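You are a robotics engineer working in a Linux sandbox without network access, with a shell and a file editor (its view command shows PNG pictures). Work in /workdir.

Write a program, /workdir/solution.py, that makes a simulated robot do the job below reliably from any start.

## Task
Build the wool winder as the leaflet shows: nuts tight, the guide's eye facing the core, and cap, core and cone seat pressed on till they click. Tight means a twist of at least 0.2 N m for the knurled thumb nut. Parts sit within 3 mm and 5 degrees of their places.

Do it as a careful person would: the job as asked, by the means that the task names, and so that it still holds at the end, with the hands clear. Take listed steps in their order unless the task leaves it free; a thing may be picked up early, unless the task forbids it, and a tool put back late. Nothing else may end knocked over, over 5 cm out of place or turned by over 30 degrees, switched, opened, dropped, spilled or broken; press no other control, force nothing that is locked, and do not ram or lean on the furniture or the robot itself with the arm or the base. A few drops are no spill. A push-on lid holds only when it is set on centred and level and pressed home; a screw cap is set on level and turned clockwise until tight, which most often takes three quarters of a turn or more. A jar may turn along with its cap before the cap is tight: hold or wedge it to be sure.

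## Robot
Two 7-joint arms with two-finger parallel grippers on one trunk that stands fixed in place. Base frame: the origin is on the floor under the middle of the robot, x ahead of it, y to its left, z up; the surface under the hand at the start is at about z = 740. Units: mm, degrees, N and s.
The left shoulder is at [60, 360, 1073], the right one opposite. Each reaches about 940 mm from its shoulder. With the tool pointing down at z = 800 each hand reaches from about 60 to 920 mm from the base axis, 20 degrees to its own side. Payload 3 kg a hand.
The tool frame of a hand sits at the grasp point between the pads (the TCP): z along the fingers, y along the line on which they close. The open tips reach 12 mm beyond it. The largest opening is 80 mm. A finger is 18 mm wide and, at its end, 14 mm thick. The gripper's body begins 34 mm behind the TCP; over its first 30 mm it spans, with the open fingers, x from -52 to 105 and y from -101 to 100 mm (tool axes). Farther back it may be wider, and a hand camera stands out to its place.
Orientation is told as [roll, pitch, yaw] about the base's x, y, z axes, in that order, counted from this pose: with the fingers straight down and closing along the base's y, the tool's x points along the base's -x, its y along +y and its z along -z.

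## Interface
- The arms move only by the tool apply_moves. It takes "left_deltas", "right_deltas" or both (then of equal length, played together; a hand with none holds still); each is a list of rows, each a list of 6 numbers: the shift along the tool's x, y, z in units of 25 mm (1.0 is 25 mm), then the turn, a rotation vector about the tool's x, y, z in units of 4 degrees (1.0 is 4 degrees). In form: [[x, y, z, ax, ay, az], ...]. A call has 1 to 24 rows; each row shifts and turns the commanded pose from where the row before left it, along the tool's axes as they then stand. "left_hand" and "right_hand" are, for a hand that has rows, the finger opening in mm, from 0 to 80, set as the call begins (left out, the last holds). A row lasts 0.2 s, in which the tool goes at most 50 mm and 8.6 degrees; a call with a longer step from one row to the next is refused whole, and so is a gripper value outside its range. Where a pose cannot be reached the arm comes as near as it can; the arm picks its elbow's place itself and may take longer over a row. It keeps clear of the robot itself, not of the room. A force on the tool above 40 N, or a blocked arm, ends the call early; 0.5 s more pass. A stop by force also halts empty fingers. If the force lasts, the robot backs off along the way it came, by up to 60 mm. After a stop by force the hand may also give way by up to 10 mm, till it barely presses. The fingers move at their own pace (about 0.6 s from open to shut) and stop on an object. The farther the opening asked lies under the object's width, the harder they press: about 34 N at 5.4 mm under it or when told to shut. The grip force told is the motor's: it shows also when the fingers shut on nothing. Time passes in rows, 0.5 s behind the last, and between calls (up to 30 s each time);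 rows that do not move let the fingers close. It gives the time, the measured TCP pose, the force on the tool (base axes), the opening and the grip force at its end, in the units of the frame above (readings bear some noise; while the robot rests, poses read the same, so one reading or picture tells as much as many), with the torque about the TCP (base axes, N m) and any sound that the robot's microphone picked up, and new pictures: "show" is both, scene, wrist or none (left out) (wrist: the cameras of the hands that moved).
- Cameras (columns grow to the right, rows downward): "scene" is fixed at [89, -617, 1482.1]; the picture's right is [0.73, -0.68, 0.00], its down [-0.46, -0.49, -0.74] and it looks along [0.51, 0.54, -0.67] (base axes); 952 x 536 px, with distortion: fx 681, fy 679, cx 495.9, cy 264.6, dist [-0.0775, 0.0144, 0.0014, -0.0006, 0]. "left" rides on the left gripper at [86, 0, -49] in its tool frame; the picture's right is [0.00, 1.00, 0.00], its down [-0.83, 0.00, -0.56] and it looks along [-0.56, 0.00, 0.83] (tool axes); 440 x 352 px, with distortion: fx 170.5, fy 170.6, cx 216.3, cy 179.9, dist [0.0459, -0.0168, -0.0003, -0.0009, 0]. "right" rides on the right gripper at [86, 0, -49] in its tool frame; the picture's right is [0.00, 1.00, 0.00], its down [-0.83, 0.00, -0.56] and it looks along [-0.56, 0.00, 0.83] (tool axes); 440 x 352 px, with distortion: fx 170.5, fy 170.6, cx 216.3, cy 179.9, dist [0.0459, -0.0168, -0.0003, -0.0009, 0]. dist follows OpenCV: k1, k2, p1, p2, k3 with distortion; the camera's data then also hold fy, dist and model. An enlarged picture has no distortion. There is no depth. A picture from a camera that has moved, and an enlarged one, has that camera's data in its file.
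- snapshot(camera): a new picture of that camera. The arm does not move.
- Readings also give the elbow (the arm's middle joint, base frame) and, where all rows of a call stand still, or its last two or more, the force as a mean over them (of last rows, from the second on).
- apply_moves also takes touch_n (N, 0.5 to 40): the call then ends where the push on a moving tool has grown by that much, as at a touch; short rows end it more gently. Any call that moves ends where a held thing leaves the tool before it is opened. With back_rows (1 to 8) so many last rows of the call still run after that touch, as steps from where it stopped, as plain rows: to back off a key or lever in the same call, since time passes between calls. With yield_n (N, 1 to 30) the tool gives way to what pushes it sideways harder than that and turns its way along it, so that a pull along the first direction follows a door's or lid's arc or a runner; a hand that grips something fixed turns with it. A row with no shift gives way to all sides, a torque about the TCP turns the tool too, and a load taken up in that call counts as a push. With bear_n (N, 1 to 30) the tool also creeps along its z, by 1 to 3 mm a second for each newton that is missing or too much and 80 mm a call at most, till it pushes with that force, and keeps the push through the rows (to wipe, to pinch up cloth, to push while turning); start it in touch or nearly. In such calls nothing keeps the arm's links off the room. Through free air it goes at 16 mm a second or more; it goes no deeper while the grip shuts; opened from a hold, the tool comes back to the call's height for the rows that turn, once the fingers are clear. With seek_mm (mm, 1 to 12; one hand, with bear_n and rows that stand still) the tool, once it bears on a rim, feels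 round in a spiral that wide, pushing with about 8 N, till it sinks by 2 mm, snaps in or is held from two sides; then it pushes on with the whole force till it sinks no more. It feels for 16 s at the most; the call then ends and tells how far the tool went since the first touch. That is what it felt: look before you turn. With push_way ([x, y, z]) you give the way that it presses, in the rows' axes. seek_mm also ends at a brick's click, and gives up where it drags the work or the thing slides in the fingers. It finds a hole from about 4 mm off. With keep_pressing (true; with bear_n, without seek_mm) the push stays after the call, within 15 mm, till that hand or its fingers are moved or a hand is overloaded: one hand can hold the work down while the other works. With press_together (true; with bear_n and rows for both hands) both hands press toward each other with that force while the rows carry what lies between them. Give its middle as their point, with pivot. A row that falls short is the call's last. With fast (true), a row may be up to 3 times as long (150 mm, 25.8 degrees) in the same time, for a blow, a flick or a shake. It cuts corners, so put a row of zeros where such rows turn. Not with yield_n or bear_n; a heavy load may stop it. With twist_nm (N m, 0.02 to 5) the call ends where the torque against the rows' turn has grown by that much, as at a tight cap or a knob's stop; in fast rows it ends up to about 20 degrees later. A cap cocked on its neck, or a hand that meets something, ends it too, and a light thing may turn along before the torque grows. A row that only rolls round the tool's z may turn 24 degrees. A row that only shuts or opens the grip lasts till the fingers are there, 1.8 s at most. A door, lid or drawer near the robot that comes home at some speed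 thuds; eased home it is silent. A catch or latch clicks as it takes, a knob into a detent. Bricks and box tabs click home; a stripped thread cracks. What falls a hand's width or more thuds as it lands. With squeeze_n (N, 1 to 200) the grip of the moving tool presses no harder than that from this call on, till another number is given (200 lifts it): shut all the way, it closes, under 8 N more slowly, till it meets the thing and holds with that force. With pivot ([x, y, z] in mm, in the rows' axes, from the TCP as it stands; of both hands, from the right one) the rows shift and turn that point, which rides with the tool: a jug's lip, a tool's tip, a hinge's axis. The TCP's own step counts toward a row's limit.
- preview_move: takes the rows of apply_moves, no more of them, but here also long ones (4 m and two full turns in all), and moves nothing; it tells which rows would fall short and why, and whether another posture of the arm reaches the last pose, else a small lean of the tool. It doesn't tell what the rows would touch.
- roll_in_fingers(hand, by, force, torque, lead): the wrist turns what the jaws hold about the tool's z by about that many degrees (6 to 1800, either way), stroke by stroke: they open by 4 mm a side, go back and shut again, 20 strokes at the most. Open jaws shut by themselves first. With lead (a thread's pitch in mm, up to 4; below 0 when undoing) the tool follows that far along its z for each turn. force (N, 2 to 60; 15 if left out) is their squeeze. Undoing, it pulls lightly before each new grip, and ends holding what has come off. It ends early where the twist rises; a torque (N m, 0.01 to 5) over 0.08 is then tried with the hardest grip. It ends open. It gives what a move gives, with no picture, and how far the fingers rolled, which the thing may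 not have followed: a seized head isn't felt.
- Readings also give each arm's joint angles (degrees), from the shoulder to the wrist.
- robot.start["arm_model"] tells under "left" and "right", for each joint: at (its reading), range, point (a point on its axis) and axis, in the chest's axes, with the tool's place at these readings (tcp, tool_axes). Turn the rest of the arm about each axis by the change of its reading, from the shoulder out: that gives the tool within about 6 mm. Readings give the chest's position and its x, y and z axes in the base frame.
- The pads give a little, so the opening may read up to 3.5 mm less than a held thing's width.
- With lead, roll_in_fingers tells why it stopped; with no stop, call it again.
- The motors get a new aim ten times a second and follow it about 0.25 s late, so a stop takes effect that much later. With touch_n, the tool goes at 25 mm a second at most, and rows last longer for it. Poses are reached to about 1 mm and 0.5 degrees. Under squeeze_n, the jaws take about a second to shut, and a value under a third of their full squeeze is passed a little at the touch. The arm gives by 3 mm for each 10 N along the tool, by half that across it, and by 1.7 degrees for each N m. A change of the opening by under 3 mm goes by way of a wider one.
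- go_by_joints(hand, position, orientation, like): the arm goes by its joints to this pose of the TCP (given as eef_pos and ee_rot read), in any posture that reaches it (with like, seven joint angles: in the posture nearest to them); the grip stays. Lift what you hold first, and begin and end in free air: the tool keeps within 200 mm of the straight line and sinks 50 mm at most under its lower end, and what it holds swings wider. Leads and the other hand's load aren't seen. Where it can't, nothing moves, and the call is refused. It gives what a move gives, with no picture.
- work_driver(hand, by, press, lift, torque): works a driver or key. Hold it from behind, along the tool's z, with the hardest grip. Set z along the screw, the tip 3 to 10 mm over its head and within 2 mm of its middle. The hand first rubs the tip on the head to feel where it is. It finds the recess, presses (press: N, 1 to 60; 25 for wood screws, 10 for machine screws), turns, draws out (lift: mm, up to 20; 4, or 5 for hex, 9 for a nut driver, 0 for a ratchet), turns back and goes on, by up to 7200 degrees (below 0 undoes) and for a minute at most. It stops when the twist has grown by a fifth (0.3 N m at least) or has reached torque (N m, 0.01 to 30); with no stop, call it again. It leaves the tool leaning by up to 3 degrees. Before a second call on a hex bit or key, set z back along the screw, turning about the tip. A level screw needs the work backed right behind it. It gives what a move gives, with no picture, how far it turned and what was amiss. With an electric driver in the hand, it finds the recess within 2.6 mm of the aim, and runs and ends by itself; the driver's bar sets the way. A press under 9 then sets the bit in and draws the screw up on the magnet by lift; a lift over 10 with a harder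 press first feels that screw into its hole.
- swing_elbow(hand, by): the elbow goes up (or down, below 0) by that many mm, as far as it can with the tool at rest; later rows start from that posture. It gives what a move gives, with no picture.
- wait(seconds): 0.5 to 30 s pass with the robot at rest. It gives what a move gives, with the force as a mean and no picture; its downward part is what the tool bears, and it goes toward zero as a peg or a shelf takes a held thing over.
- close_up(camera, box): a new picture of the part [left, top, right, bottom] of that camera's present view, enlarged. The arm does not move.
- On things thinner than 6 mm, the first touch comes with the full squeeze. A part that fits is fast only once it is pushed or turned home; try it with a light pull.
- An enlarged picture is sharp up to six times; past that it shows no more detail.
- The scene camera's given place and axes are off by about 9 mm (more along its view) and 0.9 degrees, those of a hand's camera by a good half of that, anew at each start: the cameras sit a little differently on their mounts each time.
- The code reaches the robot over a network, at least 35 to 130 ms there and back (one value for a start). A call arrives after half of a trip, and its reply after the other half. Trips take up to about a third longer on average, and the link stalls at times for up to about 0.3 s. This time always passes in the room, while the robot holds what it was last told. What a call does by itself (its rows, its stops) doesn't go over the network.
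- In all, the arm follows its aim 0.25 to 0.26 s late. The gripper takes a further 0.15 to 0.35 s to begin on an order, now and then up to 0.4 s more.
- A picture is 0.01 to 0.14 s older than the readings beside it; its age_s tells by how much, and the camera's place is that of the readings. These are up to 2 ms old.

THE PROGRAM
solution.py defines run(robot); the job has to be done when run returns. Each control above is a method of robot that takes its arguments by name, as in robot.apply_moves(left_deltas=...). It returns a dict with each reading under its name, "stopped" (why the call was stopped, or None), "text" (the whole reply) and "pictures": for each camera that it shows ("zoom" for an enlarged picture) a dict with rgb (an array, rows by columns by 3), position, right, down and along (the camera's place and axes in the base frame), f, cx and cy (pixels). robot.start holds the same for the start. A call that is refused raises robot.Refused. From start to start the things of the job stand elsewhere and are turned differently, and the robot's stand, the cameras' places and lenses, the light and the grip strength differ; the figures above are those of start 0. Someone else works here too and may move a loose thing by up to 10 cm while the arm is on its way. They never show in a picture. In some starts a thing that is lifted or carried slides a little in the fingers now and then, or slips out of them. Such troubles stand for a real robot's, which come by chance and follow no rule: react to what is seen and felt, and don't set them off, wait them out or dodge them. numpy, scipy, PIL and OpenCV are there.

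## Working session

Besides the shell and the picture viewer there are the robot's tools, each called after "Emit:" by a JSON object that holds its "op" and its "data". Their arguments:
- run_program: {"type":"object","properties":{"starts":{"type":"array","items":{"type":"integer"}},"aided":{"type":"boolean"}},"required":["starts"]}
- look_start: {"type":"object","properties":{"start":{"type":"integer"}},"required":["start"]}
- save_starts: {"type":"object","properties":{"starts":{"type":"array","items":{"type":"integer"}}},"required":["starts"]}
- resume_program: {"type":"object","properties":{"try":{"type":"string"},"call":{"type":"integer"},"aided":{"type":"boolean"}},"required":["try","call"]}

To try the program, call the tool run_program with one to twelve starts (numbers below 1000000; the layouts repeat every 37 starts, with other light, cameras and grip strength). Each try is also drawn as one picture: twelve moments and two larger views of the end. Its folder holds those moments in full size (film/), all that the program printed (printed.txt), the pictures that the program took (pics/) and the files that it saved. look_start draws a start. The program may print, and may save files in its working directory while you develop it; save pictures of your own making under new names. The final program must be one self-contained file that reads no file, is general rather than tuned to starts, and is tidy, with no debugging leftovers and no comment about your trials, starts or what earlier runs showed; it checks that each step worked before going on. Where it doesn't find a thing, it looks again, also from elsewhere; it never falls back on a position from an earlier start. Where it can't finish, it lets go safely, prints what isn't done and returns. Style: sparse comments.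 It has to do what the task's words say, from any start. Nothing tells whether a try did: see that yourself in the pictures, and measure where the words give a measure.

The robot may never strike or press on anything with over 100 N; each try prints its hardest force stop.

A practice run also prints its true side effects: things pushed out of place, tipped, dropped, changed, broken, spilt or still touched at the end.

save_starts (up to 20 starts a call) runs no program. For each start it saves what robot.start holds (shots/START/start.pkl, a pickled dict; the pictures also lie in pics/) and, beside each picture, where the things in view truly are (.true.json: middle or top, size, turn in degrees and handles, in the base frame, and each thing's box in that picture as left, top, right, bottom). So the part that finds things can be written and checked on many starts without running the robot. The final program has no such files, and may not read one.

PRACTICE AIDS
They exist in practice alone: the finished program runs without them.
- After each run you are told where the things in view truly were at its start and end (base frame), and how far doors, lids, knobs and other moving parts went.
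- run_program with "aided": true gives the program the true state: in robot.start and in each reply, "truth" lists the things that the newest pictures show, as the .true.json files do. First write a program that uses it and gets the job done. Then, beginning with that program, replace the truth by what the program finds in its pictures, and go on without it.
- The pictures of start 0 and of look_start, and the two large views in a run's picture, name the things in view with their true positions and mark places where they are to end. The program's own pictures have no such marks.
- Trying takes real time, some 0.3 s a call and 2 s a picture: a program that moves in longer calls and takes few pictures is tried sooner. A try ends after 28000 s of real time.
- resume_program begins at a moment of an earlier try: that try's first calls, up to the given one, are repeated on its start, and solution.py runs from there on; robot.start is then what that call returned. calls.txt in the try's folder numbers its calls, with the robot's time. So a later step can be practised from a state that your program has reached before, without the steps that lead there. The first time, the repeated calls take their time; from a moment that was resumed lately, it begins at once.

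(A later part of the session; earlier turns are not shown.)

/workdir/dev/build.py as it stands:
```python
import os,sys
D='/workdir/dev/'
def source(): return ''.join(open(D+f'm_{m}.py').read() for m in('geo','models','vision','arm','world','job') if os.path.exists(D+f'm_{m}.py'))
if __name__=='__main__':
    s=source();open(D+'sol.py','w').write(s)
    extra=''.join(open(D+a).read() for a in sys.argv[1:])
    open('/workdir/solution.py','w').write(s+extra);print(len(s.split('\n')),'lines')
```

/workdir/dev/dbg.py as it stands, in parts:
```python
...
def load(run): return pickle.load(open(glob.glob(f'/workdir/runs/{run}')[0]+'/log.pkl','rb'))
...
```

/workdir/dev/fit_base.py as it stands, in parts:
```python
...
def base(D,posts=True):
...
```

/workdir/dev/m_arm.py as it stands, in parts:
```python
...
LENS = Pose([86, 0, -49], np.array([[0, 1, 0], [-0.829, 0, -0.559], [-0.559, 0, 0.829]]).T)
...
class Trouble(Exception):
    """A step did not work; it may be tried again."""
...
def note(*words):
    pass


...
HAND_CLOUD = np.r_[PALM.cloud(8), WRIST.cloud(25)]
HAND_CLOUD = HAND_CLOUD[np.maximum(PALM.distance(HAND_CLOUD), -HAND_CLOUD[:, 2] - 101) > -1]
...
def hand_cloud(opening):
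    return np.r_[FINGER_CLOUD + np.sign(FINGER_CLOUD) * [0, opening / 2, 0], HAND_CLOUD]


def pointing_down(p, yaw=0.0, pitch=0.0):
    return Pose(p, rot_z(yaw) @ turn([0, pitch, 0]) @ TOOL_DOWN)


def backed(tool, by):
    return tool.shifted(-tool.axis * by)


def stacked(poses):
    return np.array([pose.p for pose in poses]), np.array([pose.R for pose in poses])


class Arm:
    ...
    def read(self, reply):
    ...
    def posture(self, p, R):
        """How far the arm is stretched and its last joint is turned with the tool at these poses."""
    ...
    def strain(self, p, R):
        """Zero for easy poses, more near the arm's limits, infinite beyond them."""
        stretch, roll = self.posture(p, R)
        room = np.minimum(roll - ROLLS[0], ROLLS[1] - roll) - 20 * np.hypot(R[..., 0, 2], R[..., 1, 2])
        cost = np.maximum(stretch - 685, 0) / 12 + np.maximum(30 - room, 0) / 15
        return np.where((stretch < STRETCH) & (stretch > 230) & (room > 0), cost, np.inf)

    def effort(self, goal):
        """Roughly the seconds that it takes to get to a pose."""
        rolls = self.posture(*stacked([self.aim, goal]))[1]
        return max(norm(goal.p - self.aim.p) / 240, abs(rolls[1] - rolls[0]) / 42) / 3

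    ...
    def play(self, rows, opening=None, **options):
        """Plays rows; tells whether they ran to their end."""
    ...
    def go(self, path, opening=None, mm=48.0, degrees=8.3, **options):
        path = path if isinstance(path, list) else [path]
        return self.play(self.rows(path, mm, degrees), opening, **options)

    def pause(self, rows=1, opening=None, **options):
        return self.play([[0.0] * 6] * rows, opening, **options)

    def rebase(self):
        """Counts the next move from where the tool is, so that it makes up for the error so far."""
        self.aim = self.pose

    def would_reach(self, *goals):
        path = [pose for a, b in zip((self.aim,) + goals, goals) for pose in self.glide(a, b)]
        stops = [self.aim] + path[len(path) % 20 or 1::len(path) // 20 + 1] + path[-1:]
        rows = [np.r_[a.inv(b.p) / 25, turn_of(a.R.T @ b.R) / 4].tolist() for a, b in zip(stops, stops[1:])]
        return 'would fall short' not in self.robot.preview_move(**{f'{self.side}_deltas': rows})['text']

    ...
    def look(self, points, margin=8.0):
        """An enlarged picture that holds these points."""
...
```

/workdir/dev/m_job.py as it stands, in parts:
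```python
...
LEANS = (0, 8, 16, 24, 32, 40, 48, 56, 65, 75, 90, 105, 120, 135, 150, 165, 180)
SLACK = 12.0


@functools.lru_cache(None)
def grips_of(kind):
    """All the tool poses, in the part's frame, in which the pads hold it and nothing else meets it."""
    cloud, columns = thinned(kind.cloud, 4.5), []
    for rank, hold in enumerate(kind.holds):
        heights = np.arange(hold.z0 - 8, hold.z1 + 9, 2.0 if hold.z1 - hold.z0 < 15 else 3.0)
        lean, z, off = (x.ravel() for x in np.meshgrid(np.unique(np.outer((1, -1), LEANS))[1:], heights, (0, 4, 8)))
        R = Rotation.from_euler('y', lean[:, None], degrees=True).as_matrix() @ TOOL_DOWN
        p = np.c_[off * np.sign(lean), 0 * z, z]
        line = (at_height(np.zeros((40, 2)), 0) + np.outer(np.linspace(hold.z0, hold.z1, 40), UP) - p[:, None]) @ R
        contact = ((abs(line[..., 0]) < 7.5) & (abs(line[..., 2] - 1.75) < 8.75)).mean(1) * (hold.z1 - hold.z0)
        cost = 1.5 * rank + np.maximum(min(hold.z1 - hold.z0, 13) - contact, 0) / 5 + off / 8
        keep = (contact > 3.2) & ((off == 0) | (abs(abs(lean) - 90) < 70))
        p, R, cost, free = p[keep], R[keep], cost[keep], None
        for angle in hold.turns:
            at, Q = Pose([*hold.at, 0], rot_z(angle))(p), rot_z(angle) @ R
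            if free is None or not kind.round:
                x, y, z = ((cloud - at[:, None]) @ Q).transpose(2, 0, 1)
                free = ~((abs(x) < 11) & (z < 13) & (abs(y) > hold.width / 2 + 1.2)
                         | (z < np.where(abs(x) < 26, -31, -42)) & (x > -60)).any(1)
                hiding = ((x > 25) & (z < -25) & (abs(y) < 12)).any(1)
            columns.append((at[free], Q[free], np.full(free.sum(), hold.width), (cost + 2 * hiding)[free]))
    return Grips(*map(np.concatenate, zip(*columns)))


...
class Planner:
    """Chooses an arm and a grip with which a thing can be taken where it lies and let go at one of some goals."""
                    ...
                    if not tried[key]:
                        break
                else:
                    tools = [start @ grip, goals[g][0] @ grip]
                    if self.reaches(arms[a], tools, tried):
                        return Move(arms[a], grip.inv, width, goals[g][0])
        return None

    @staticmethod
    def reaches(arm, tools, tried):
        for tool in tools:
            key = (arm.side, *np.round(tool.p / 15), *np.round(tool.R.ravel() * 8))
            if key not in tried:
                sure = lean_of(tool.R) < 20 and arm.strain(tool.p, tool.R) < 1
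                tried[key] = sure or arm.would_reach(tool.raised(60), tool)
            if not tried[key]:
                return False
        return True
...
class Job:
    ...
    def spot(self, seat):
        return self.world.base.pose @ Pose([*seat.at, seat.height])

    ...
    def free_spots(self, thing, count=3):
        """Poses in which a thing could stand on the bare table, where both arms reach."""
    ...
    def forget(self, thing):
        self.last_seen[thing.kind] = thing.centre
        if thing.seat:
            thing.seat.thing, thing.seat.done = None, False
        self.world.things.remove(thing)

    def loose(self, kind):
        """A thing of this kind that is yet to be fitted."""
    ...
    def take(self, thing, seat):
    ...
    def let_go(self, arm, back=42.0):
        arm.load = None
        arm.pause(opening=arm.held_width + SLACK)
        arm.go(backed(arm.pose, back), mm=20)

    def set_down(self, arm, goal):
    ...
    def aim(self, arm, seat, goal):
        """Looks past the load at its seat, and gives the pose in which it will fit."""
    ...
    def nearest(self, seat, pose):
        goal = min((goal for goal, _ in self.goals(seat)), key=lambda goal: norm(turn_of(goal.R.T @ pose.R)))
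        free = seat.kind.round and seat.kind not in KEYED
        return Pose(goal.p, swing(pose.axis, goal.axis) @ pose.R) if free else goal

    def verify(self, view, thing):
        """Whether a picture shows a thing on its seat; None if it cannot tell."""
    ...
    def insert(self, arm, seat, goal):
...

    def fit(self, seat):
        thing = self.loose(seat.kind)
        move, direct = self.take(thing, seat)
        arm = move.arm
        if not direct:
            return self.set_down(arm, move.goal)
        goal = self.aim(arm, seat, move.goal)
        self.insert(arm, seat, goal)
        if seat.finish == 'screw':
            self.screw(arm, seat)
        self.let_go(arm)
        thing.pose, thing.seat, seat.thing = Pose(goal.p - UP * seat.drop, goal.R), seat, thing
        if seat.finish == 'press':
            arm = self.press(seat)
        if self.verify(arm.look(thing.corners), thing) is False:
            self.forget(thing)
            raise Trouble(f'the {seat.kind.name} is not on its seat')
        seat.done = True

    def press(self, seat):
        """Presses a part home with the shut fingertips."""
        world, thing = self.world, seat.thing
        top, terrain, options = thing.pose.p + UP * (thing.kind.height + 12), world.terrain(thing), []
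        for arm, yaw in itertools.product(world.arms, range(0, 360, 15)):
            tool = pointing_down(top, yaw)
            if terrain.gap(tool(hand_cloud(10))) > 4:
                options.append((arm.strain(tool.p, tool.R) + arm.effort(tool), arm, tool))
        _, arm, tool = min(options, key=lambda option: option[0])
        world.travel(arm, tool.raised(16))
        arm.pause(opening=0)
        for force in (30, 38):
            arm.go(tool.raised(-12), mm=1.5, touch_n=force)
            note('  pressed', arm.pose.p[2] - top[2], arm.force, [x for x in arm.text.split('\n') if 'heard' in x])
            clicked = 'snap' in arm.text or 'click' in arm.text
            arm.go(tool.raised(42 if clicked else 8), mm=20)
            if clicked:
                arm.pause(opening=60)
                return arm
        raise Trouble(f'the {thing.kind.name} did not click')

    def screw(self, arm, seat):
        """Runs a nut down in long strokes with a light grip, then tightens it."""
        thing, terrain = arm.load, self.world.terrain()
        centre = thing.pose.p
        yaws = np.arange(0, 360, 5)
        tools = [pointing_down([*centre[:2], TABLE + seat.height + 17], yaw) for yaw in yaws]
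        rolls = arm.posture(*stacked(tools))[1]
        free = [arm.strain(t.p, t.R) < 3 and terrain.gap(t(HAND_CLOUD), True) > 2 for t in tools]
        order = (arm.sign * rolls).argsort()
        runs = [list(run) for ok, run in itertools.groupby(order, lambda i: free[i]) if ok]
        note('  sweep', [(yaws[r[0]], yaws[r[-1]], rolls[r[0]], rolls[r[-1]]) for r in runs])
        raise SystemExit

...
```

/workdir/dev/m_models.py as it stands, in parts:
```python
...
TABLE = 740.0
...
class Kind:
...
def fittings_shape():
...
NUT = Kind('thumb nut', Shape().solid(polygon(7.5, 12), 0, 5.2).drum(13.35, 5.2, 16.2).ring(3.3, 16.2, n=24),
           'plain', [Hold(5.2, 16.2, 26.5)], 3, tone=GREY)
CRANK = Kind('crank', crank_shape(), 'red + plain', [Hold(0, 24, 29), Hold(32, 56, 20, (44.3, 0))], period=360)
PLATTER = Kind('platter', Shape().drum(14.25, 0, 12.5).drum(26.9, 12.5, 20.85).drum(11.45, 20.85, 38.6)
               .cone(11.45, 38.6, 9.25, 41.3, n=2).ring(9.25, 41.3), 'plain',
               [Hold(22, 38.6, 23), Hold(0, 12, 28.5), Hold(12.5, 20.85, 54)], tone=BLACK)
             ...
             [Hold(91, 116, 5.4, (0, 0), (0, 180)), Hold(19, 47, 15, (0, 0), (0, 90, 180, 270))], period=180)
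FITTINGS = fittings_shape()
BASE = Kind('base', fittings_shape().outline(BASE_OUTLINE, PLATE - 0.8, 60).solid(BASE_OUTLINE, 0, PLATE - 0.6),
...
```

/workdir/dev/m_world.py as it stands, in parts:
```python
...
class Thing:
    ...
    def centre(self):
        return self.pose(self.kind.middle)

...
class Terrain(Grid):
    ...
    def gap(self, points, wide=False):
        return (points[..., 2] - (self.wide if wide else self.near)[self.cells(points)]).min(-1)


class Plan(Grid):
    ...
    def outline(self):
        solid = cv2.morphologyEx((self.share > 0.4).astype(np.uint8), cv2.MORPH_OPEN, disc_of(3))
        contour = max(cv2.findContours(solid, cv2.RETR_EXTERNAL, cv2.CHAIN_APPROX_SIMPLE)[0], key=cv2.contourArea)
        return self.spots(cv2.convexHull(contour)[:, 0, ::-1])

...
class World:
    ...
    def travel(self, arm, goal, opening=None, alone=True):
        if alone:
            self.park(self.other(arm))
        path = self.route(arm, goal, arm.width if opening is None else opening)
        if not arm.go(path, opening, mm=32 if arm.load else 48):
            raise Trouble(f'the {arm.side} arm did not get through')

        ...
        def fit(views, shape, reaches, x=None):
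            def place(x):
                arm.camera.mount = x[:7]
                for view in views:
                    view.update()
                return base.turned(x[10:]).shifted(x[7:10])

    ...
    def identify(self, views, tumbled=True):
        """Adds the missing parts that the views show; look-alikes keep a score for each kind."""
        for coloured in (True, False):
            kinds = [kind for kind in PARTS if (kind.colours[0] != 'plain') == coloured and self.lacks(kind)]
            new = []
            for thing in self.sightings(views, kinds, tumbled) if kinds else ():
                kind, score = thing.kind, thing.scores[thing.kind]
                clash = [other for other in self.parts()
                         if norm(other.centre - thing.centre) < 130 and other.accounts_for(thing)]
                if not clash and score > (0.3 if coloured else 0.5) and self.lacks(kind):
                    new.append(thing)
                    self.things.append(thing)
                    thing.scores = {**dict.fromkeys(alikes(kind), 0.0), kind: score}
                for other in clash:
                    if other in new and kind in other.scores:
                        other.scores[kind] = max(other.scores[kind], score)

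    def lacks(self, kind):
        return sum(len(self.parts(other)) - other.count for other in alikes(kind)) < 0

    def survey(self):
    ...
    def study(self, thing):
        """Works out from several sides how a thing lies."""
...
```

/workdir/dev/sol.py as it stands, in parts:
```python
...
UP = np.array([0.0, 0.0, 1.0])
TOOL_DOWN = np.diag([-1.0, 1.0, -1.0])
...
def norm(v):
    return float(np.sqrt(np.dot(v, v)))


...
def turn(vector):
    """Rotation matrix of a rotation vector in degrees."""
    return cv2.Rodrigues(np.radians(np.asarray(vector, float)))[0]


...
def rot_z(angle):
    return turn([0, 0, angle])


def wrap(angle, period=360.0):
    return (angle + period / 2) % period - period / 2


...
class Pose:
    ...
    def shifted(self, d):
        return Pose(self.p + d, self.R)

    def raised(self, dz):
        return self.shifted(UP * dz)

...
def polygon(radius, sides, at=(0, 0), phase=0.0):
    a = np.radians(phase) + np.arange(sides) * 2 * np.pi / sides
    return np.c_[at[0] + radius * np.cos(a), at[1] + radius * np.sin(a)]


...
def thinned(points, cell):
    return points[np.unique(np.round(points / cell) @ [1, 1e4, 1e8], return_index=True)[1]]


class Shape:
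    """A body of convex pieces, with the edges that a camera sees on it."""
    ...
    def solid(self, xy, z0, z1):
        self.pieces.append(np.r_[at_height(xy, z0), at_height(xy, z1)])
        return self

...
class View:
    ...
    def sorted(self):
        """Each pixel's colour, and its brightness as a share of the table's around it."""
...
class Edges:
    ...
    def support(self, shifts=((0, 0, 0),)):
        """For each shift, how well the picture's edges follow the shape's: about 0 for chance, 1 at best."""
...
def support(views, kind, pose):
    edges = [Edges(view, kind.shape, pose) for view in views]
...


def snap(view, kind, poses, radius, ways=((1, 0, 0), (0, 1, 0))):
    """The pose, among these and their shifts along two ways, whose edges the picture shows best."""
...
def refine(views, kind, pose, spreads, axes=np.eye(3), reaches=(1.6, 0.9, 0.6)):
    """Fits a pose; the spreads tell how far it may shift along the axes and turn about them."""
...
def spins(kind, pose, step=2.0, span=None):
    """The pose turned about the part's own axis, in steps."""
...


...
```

```bash
cd /workdir/dev; python - <<'E'
s=open('m_job.py').read()
s=s.replace("+ off / 8\n","+ off / 8\n        cost -= 0.01 * (z - hold.z1) * np.cos(np.radians(lean))\n")
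a=s.index("    def fit(self, seat):");b=s.index("    def press(self")
s=s[:a]+'''    def fit(self, seat):
        thing = self.loose(seat.kind)
        move, direct = self.take(thing, seat)
        arm, goal = move.arm, move.goal
        if not direct:
            return self.set_down(arm, goal)
        if seat.kind is PLATTER:
            self.read_socket(arm)
            goal = self.nearest(seat, goal @ move.grip.inv @ arm.grip)
        goal = self.aim(arm, seat, goal)
        self.insert(arm, seat, goal)
        above = thing.centre[2] - goal(seat.kind.middle)[2] if seat.finish else -seat.drop
        turned = wrap(thing.pose.yaw - goal.yaw) * seat.kind.round
        self.let_go(arm)
        thing.pose, thing.seat, seat.thing = goal.raised(above).turned(UP * turned), seat, thing
        if self.verify(arm.look(thing.corners), thing) is False:
            self.forget(thing)
            raise Trouble(f'the {seat.kind.name} is not on its seat')
        seat.done = seat.finish is None

    def meetings(self, arm):
        """Tool poses, low over the table between the arms, in which a hand points at the other side."""
        terrain, options = self.world.terrain(), []
        cloud = thinned(np.r_[hand_cloud(arm.width), arm.grip(arm.load.kind.cloud)], 11)
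        for x, y, spin in itertools.product((420, 490, 560), (-120, 0, 120), (90, 0)):
            tool = Pose([x, y, TABLE], turn([-72 * arm.sign, 0, 0]) @ TOOL_DOWN @ rot_z(-spin * arm.sign))
            tool = tool.raised(max(20 - terrain.gap(tool(cloud), True), 110))
            options.append((tool.p[2] + norm(tool.p - arm.aim.p) / 6, tool))
        return [tool for _, tool in sorted(options, key=lambda option: option[0])]

    def read_socket(self, arm):
        """Shows the platter's underside to the other hand, to learn how its hexagon is turned."""
        world, other, thing = self.world, self.world.other(arm), arm.load
        terrain, cloud, upright = world.terrain(), thinned(hand_cloud(80), 11), arm.aim
        for tool, pitch in itertools.product(self.meetings(arm), (-56, -44, -32)):
            R = pointing_down(tool.p, 90 * arm.sign, pitch).R
            eye = Pose((tool @ arm.grip).p - R @ LENS.axis * 170 - R @ LENS.p, R)
            if terrain.gap(eye(cloud), True) > 15 and arm.would_reach(tool) and other.would_reach(eye):
                break
        else:
            raise Trouble('the platter cannot be shown to the other hand')
        note('meeting', tool.p, tool.R[:, 0], pitch, eye.p)
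        world.travel(other, eye, 80, alone=False)
        world.travel(arm, tool, alone=False)
        view = other.look(thing.corners, 6)
        pose = refine([view], PLATTER, snap(view, PLATTER, [thing.pose], 8.0, view.pose.R.T[:2]), (2, 2, 2, 3, 3, 3))
        turns = spins(SOCKET_RIM, pose, 1.0)
        fits = [support([view], SOCKET_RIM, snap(view, SOCKET_RIM, [p], 1.0, view.pose.R.T[:2])) for p in turns]
        pose = refine([view], SOCKET_RIM, turns[int(np.argmax(fits))], (1, 1, 1, 2, 2, 2))
        note('socket', support([view], PLATTER, pose), np.round(fits[::3], 2), pose.p - thing.pose.p)
        arm.grip = arm.grip @ Pose(R=rot_z((thing.pose.inv @ pose).yaw))
        world.travel(arm, Pose(tool.p, upright.R), alone=False)

'''+s[b:]
s=s.replace("        top, terrain, options = thing.pose.p + UP * (thing.kind.height + 12), world.terrain(thing), []","        home, terrain, options = self.spot(seat).p, world.terrain(thing), []\n        top = home + UP * (thing.kind.height + 12)")
s=s.replace("world.travel(arm, tool.raised(16))","world.travel(arm, tool.raised(thing.pose.p[2] - home[2] + 8))")
s=s.replace("""            arm.go(tool.raised(42 if clicked else 8), mm=20)
            if clicked:
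                arm.pause(opening=60)
                return arm
""","""            arm.go(tool.raised(30), mm=20)
            if clicked:
                thing.pose, seat.done = Pose(home, thing.pose.R), True
                return
""").replace("arm.go(tool.raised(-12), mm=1.5","arm.go(tool.raised(-14), mm=1.5")
a=s.index("    def screw(self");
s=s[:a]+'''    def sweep(self, seat):
        """The arm that can turn farthest on a nut in one stroke, and the turns between which it can."""
        terrain, options, yaws = self.world.terrain(), [], np.arange(-180, 180, 4)
        tools = [pointing_down(self.spot(seat).p + UP * NUT_GRIP, yaw) for yaw in yaws]
        clear = np.array([terrain.gap(np.r_[tool.shifted((5, 5, 0))(HAND_CLOUD), tool.shifted((-5, 5, 0))(HAND_CLOUD),
                                            tool.shifted((0, -7, 0))(HAND_CLOUD)]) > 4 for tool in tools])
        for arm in self.world.arms:
            free = clear & (arm.strain(*stacked(tools)) < 2.2)
            for ok, run in itertools.groupby((arm.sign * arm.posture(*stacked(tools))[1]).argsort(), free.__getitem__):
                run = list(run)
                if ok:
                    options.append((4 * len(run) - 4 - 12 * arm.effort(tools[run[-1]]), arm, yaws[run[-1]], 4 * len(run) - 4))
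        return max(options, key=lambda option: option[0])[1:]

    def screw(self, seat):
        """Runs a nut down in long strokes with a light grip, then tightens it."""
        thing, (arm, yaw, span) = seat.thing, self.sweep(seat)
        note('screw', arm.side, yaw, span, thing.pose.p - self.spot(seat).p)
        width = NUT.holds[0].width
        tool = pointing_down(thing.pose.p + UP * NUT_GRIP, yaw)
        self.world.travel(arm, tool.raised(25), width + SLACK)
        arm.go(tool, mm=5, touch_n=10)
        for _ in range(int(3900 / span)):
            arm.pause(opening=0, squeeze_n=12)
            arm.go(arm.aim.raised(-span / 360))
            start = arm.pose
            running = arm.roll(span, twist_nm=0.1)
            turned = wrap(start.yaw - arm.pose.yaw - 170) + 170
            note('  stroke', turned, 'z', arm.pose.p[2] - TABLE - NUT_GRIP, 'w', arm.width, arm.force, arm.torque, arm.stopped)
            arm.pause(opening=width + 7)
            arm.roll(-turned)
            if not running:
                break
        arm.pause(opening=0, squeeze_n=200)
        arm.roll(40, 1.0, twist_nm=0.3)
        note('  tighten', wrap(start.yaw - arm.pose.yaw), arm.force, arm.torque, arm.stopped)
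        arm.pause(opening=width + SLACK)
        arm.go(backed(arm.pose, 42), mm=20)
        thing.pose = self.spot(seat)
        self.verify(arm.look(thing.corners), thing)
        seat.done = True

    def recover(self, trouble):
        """Frees the hands after a step that went wrong."""
        for arm in self.world.arms:
            thing = arm.load
            if thing and isinstance(trouble, Slipped):
                arm.load = None
                self.forget(thing)
            arm.rebase()
            if arm.load:
                move = Planner(self.world, thing).place(arm, self.free_spots(thing))
                self.set_down(arm, move)
            elif self.world.terrain().gap(arm.pose(hand_cloud(arm.width)), True) < 20:
                arm.go(backed(arm.pose, 45), mm=15)

    def build(self):
        self.world.survey()
        for arm in self.world.arms:
            note(arm.side, arm.camera.mount, arm.base.p, arm.base.yaw)
        for seat in self.seats:
            troubles = 0
            while not seat.done:
                try:
                    if seat.thing is None:
                        self.fit(seat)
                    else:
                        getattr(self, seat.finish)(seat)
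                except Trouble as trouble:
                    note('TROUBLE', trouble, [(a.side, a.pose.p, a.stopped) for a in self.world.arms])
                    troubles += 1
                    if troubles > 3:
                        raise
                    self.recover(trouble)


def run(robot):
    Job(robot).build()
'''
s=s.replace("SLACK = 12.0\n","SLACK = 12.0\nNUT_GRIP = 17.0\n")
s=s.replace('''    @staticmethod
    def reaches(''','''    def place(self, arm, goals):
        """The cheapest goal for a thing that is held already."""
        options = []
        for goal, extra in goals:
            tool = goal @ arm.grip.inv
            cost = extra + arm.strain(tool.p, tool.R) + arm.effort(tool)
            if np.isfinite(cost) and self.clear(tool.raised(1), arm.held_width, 40):
                options.append((cost, goal))
        if not options:
            raise Trouble(f'there is no place for the {self.thing.kind.name}')
        return min(options, key=lambda option: option[0])[1]

    @staticmethod
    def reaches(''')
open('m_job.py','w').write(s)
s=open('m_models.py').read()
s=s.replace("FITTINGS = fittings_shape()","SOCKET_RIM = Kind('socket', Shape().outline(polygon(9.75, 6, phase=30), 0, 14).solid(polygon(14, 6), 1, 2), period=60)\nFITTINGS = fittings_shape()")
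open('m_models.py','w').write(s)
s=open('m_arm.py').read()
s=s.replace('''    def rebase(self):''','''    def roll(self, angle, step=24.0, **options):
        count = int(abs(angle) / step) + 1
        return self.play([[0.0] * 5 + [float(angle) / count / 4]] * count, **options)

    def rebase(self):''')
open('m_arm.py','w').write(s)
s=open('m_world.py').read()
s=s.replace("""                        other.scores[kind] = max(other.scores[kind], score)
""","""                        other.scores[kind] = max(other.scores[kind], score)
            for thing in new:
                if thing.kind is CRANK and not self.study(thing):
                    self.things.remove(thing)
""")
open('m_world.py','w').write(s)
E
python build.py hook.py && python -c "import sol"
```

```text
1878 lines
```

Emit:
{"op": "run_program", "data": {"starts": [15,17], "aided": true}}

```text
start 15: the program ran to its end; ended at 574 s after 345 calls; force stops 0; side effects: none; picture: runs/014_start15/film.png
truly, at the start (base frame, mm): large white gear middle [627.0, 265.0, 762.0], turned -88.0 degrees; yellow gear middle [679.0, 476.0, 751.0], turned -164.0 degrees; small orange gear middle [508.0, 273.0, 762.0], turned -125.0 degrees; black spacer middle [507.0, 147.0, 752.0], turned 113.0 degrees; black spacer middle [680.0, 389.0, 752.0], turned 135.0 degrees; gear cover middle [789.0, 275.0, 757.0], turned -94.0 degrees; red crank middle [516.0, -392.0, 764.0], turned 61.0 degrees; black platter middle [765.0, -56.0, 760.0], turned 25.0 degrees; yarn guide middle [694.0, -416.0, 807.0], turned -12.0 degrees; white tension disc middle [817.0, -144.0, 744.0], turned -121.0 degrees; white tension disc middle [528.0, -161.0, 744.0], turned -72.0 degrees; tension spring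 middle [931.0, -242.0, 749.0], turned -130.0 degrees; black axle cap middle [744.0, 49.0, 748.0], turned 150.0 degrees; teal core middle [471.0, 8.0, 781.0], turned -158.0 degrees; knurled thumb nut middle [794.0, 15.0, 748.0], turned -54.0 degrees; knurled thumb nut middle [816.0, 119.0, 748.0], turned -136.0 degrees
truly, at the end (base frame, mm): large white gear middle [672.0, 100.0, 776.0], turned -106.0 degrees; yellow gear middle [672.0, 40.0, 765.0], turned 166.0 degrees; small orange gear middle [672.0, 4.0, 776.0], turned -139.0 degrees; black spacer middle [672.0, 155.0, 764.0], turned 114.0 degrees; black spacer middle [672.0, -50.0, 764.0], turned 106.0 degrees; gear cover middle [672.0, 52.0, 780.0], turned -90.0 degrees; red crank middle [692.0, 105.0, 815.0], turned -166.0 degrees; black platter middle [672.0, 4.0, 806.0], turned -19.0 degrees; yarn guide middle [694.0, -416.0, 807.0], turned -12.0 degrees; white tension disc middle [817.0, -144.0, 744.0], turned -121.0 degrees; white tension disc middle [528.0, -161.0, 744.0], turned -72.0 degrees; tension spring middle [931.0, -242.0, 749.0], turned -130.0 degrees; black axle cap middle [744.0, 49.0, 748.0], turned 150.0 degrees; teal core middle [471.0, 8.0, 781.0], turned -158.0 degrees; knurled thumb nut middle [460.0, 201.0, 748.0], turned -53.0 degrees; knurled thumb nut middle [672.0, 155.0, 791.0], turned -156.0 degrees
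Traceback (most recent call last):
  File "solution.py", line 1909, in run
    _run(ROBOT)
    ~~~~^^^^^^^
  File "solution.py", line 1877, in run
    Job(robot).build()
    ~~~~~~~~~~~~~~~~^^
  File "solution.py", line 1865, in build
    self.fit(seat)
    ~~~~~~~~^^^^^^
  File "solution.py", line 1727, in fit
    move, direct = self.take(thing, seat)
                   ~~~~~~~~~^^^^^^^^^^^^^
  File "solution.py", line 1572, in take
    raise Trouble(f'there is no way to take the {kind.name}')
<run_path>.Trouble: there is no way to take the axle cap

cpu 62 s, clock 567 s

start 17: the program ran to its end; ended at 1049 s after 602 calls; force stops 0; side effects: none; picture: runs/014_start17/film.png
truly, at the start (base frame, mm): large white gear middle [463.0, 7.0, 762.0], turned 89.0 degrees; yellow gear middle [438.0, 207.0, 751.0], turned -113.0 degrees; small orange gear middle [627.0, 207.0, 762.0], turned -27.0 degrees; black spacer middle [764.0, 89.0, 752.0], turned 18.0 degrees; black spacer middle [566.0, 391.0, 752.0], turned 95.0 degrees; gear cover middle [716.0, 277.0, 757.0], turned -76.0 degrees; red crank middle [832.0, -345.0, 764.0], turned 33.0 degrees; black platter middle [521.0, -282.0, 760.0], turned 16.0 degrees; yarn guide middle [689.0, -392.0, 807.0], turned -18.0 degrees; white tension disc middle [552.0, -400.0, 744.0], turned 171.0 degrees; white tension disc middle [406.0, -228.0, 744.0], turned 0.0 degrees; tension spring middle [708.0, -76.0, 749.0], turned 161.0 degrees; black axle cap middle [710.0, 7.0, 748.0], turned -80.0 degrees; teal core middle [726.0, -149.0, 781.0], turned -153.0 degrees; knurled thumb nut middle [713.0, 56.0, 748.0], turned 129.0 degrees; knurled thumb nut middle [483.0, -151.0, 748.0], turned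 142.0 degrees
truly, at the end (base frame, mm): large white gear middle [622.0, 51.0, 776.0], turned 90.0 degrees; yellow gear middle [622.0, -10.0, 765.0], turned -127.0 degrees; small orange gear middle [622.0, -46.0, 776.0], turned -61.0 degrees; black spacer middle [622.0, 105.0, 764.0], turned -26.0 degrees; black spacer middle [622.0, -100.0, 764.0], turned 50.0 degrees; gear cover middle [622.0, 3.0, 780.0], turned -90.0 degrees; red crank middle [832.0, -345.0, 764.0], turned 33.0 degrees; black platter middle [521.0, -282.0, 760.0], turned 16.0 degrees; yarn guide middle [689.0, -392.0, 807.0], turned -18.0 degrees; white tension disc middle [552.0, -400.0, 744.0], turned 171.0 degrees; white tension disc middle [406.0, -228.0, 744.0], turned 0.0 degrees; tension spring middle [708.0, -76.0, 749.0], turned 161.0 degrees; black axle cap middle [710.0, 7.0, 748.0], turned -80.0 degrees; teal core middle [726.0, -149.0, 781.0], turned -153.0 degrees; knurled thumb nut middle [622.0, 105.0, 791.0], turned 109.0 degrees; knurled thumb nut middle [622.0, -100.0, 791.0], turned 123.0 degrees
Traceback (most recent call last):
  File "solution.py", line 1909, in run
    _run(ROBOT)
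    ~~~~^^^^^^^
  File "solution.py", line 1877, in run
    Job(robot).build()
    ~~~~~~~~~~~~~~~~^^
  File "solution.py", line 1865, in build
    self.fit(seat)
    ~~~~~~~~^^^^^^
  File "solution.py", line 1726, in fit
    thing = self.loose(seat.kind)
  File "solution.py", line 1555, in loose
    raise Trouble(f'no {kind.name} is in sight')
<run_path>.Trouble: no crank is in sight

cpu 193 s, clock 1049 s
```

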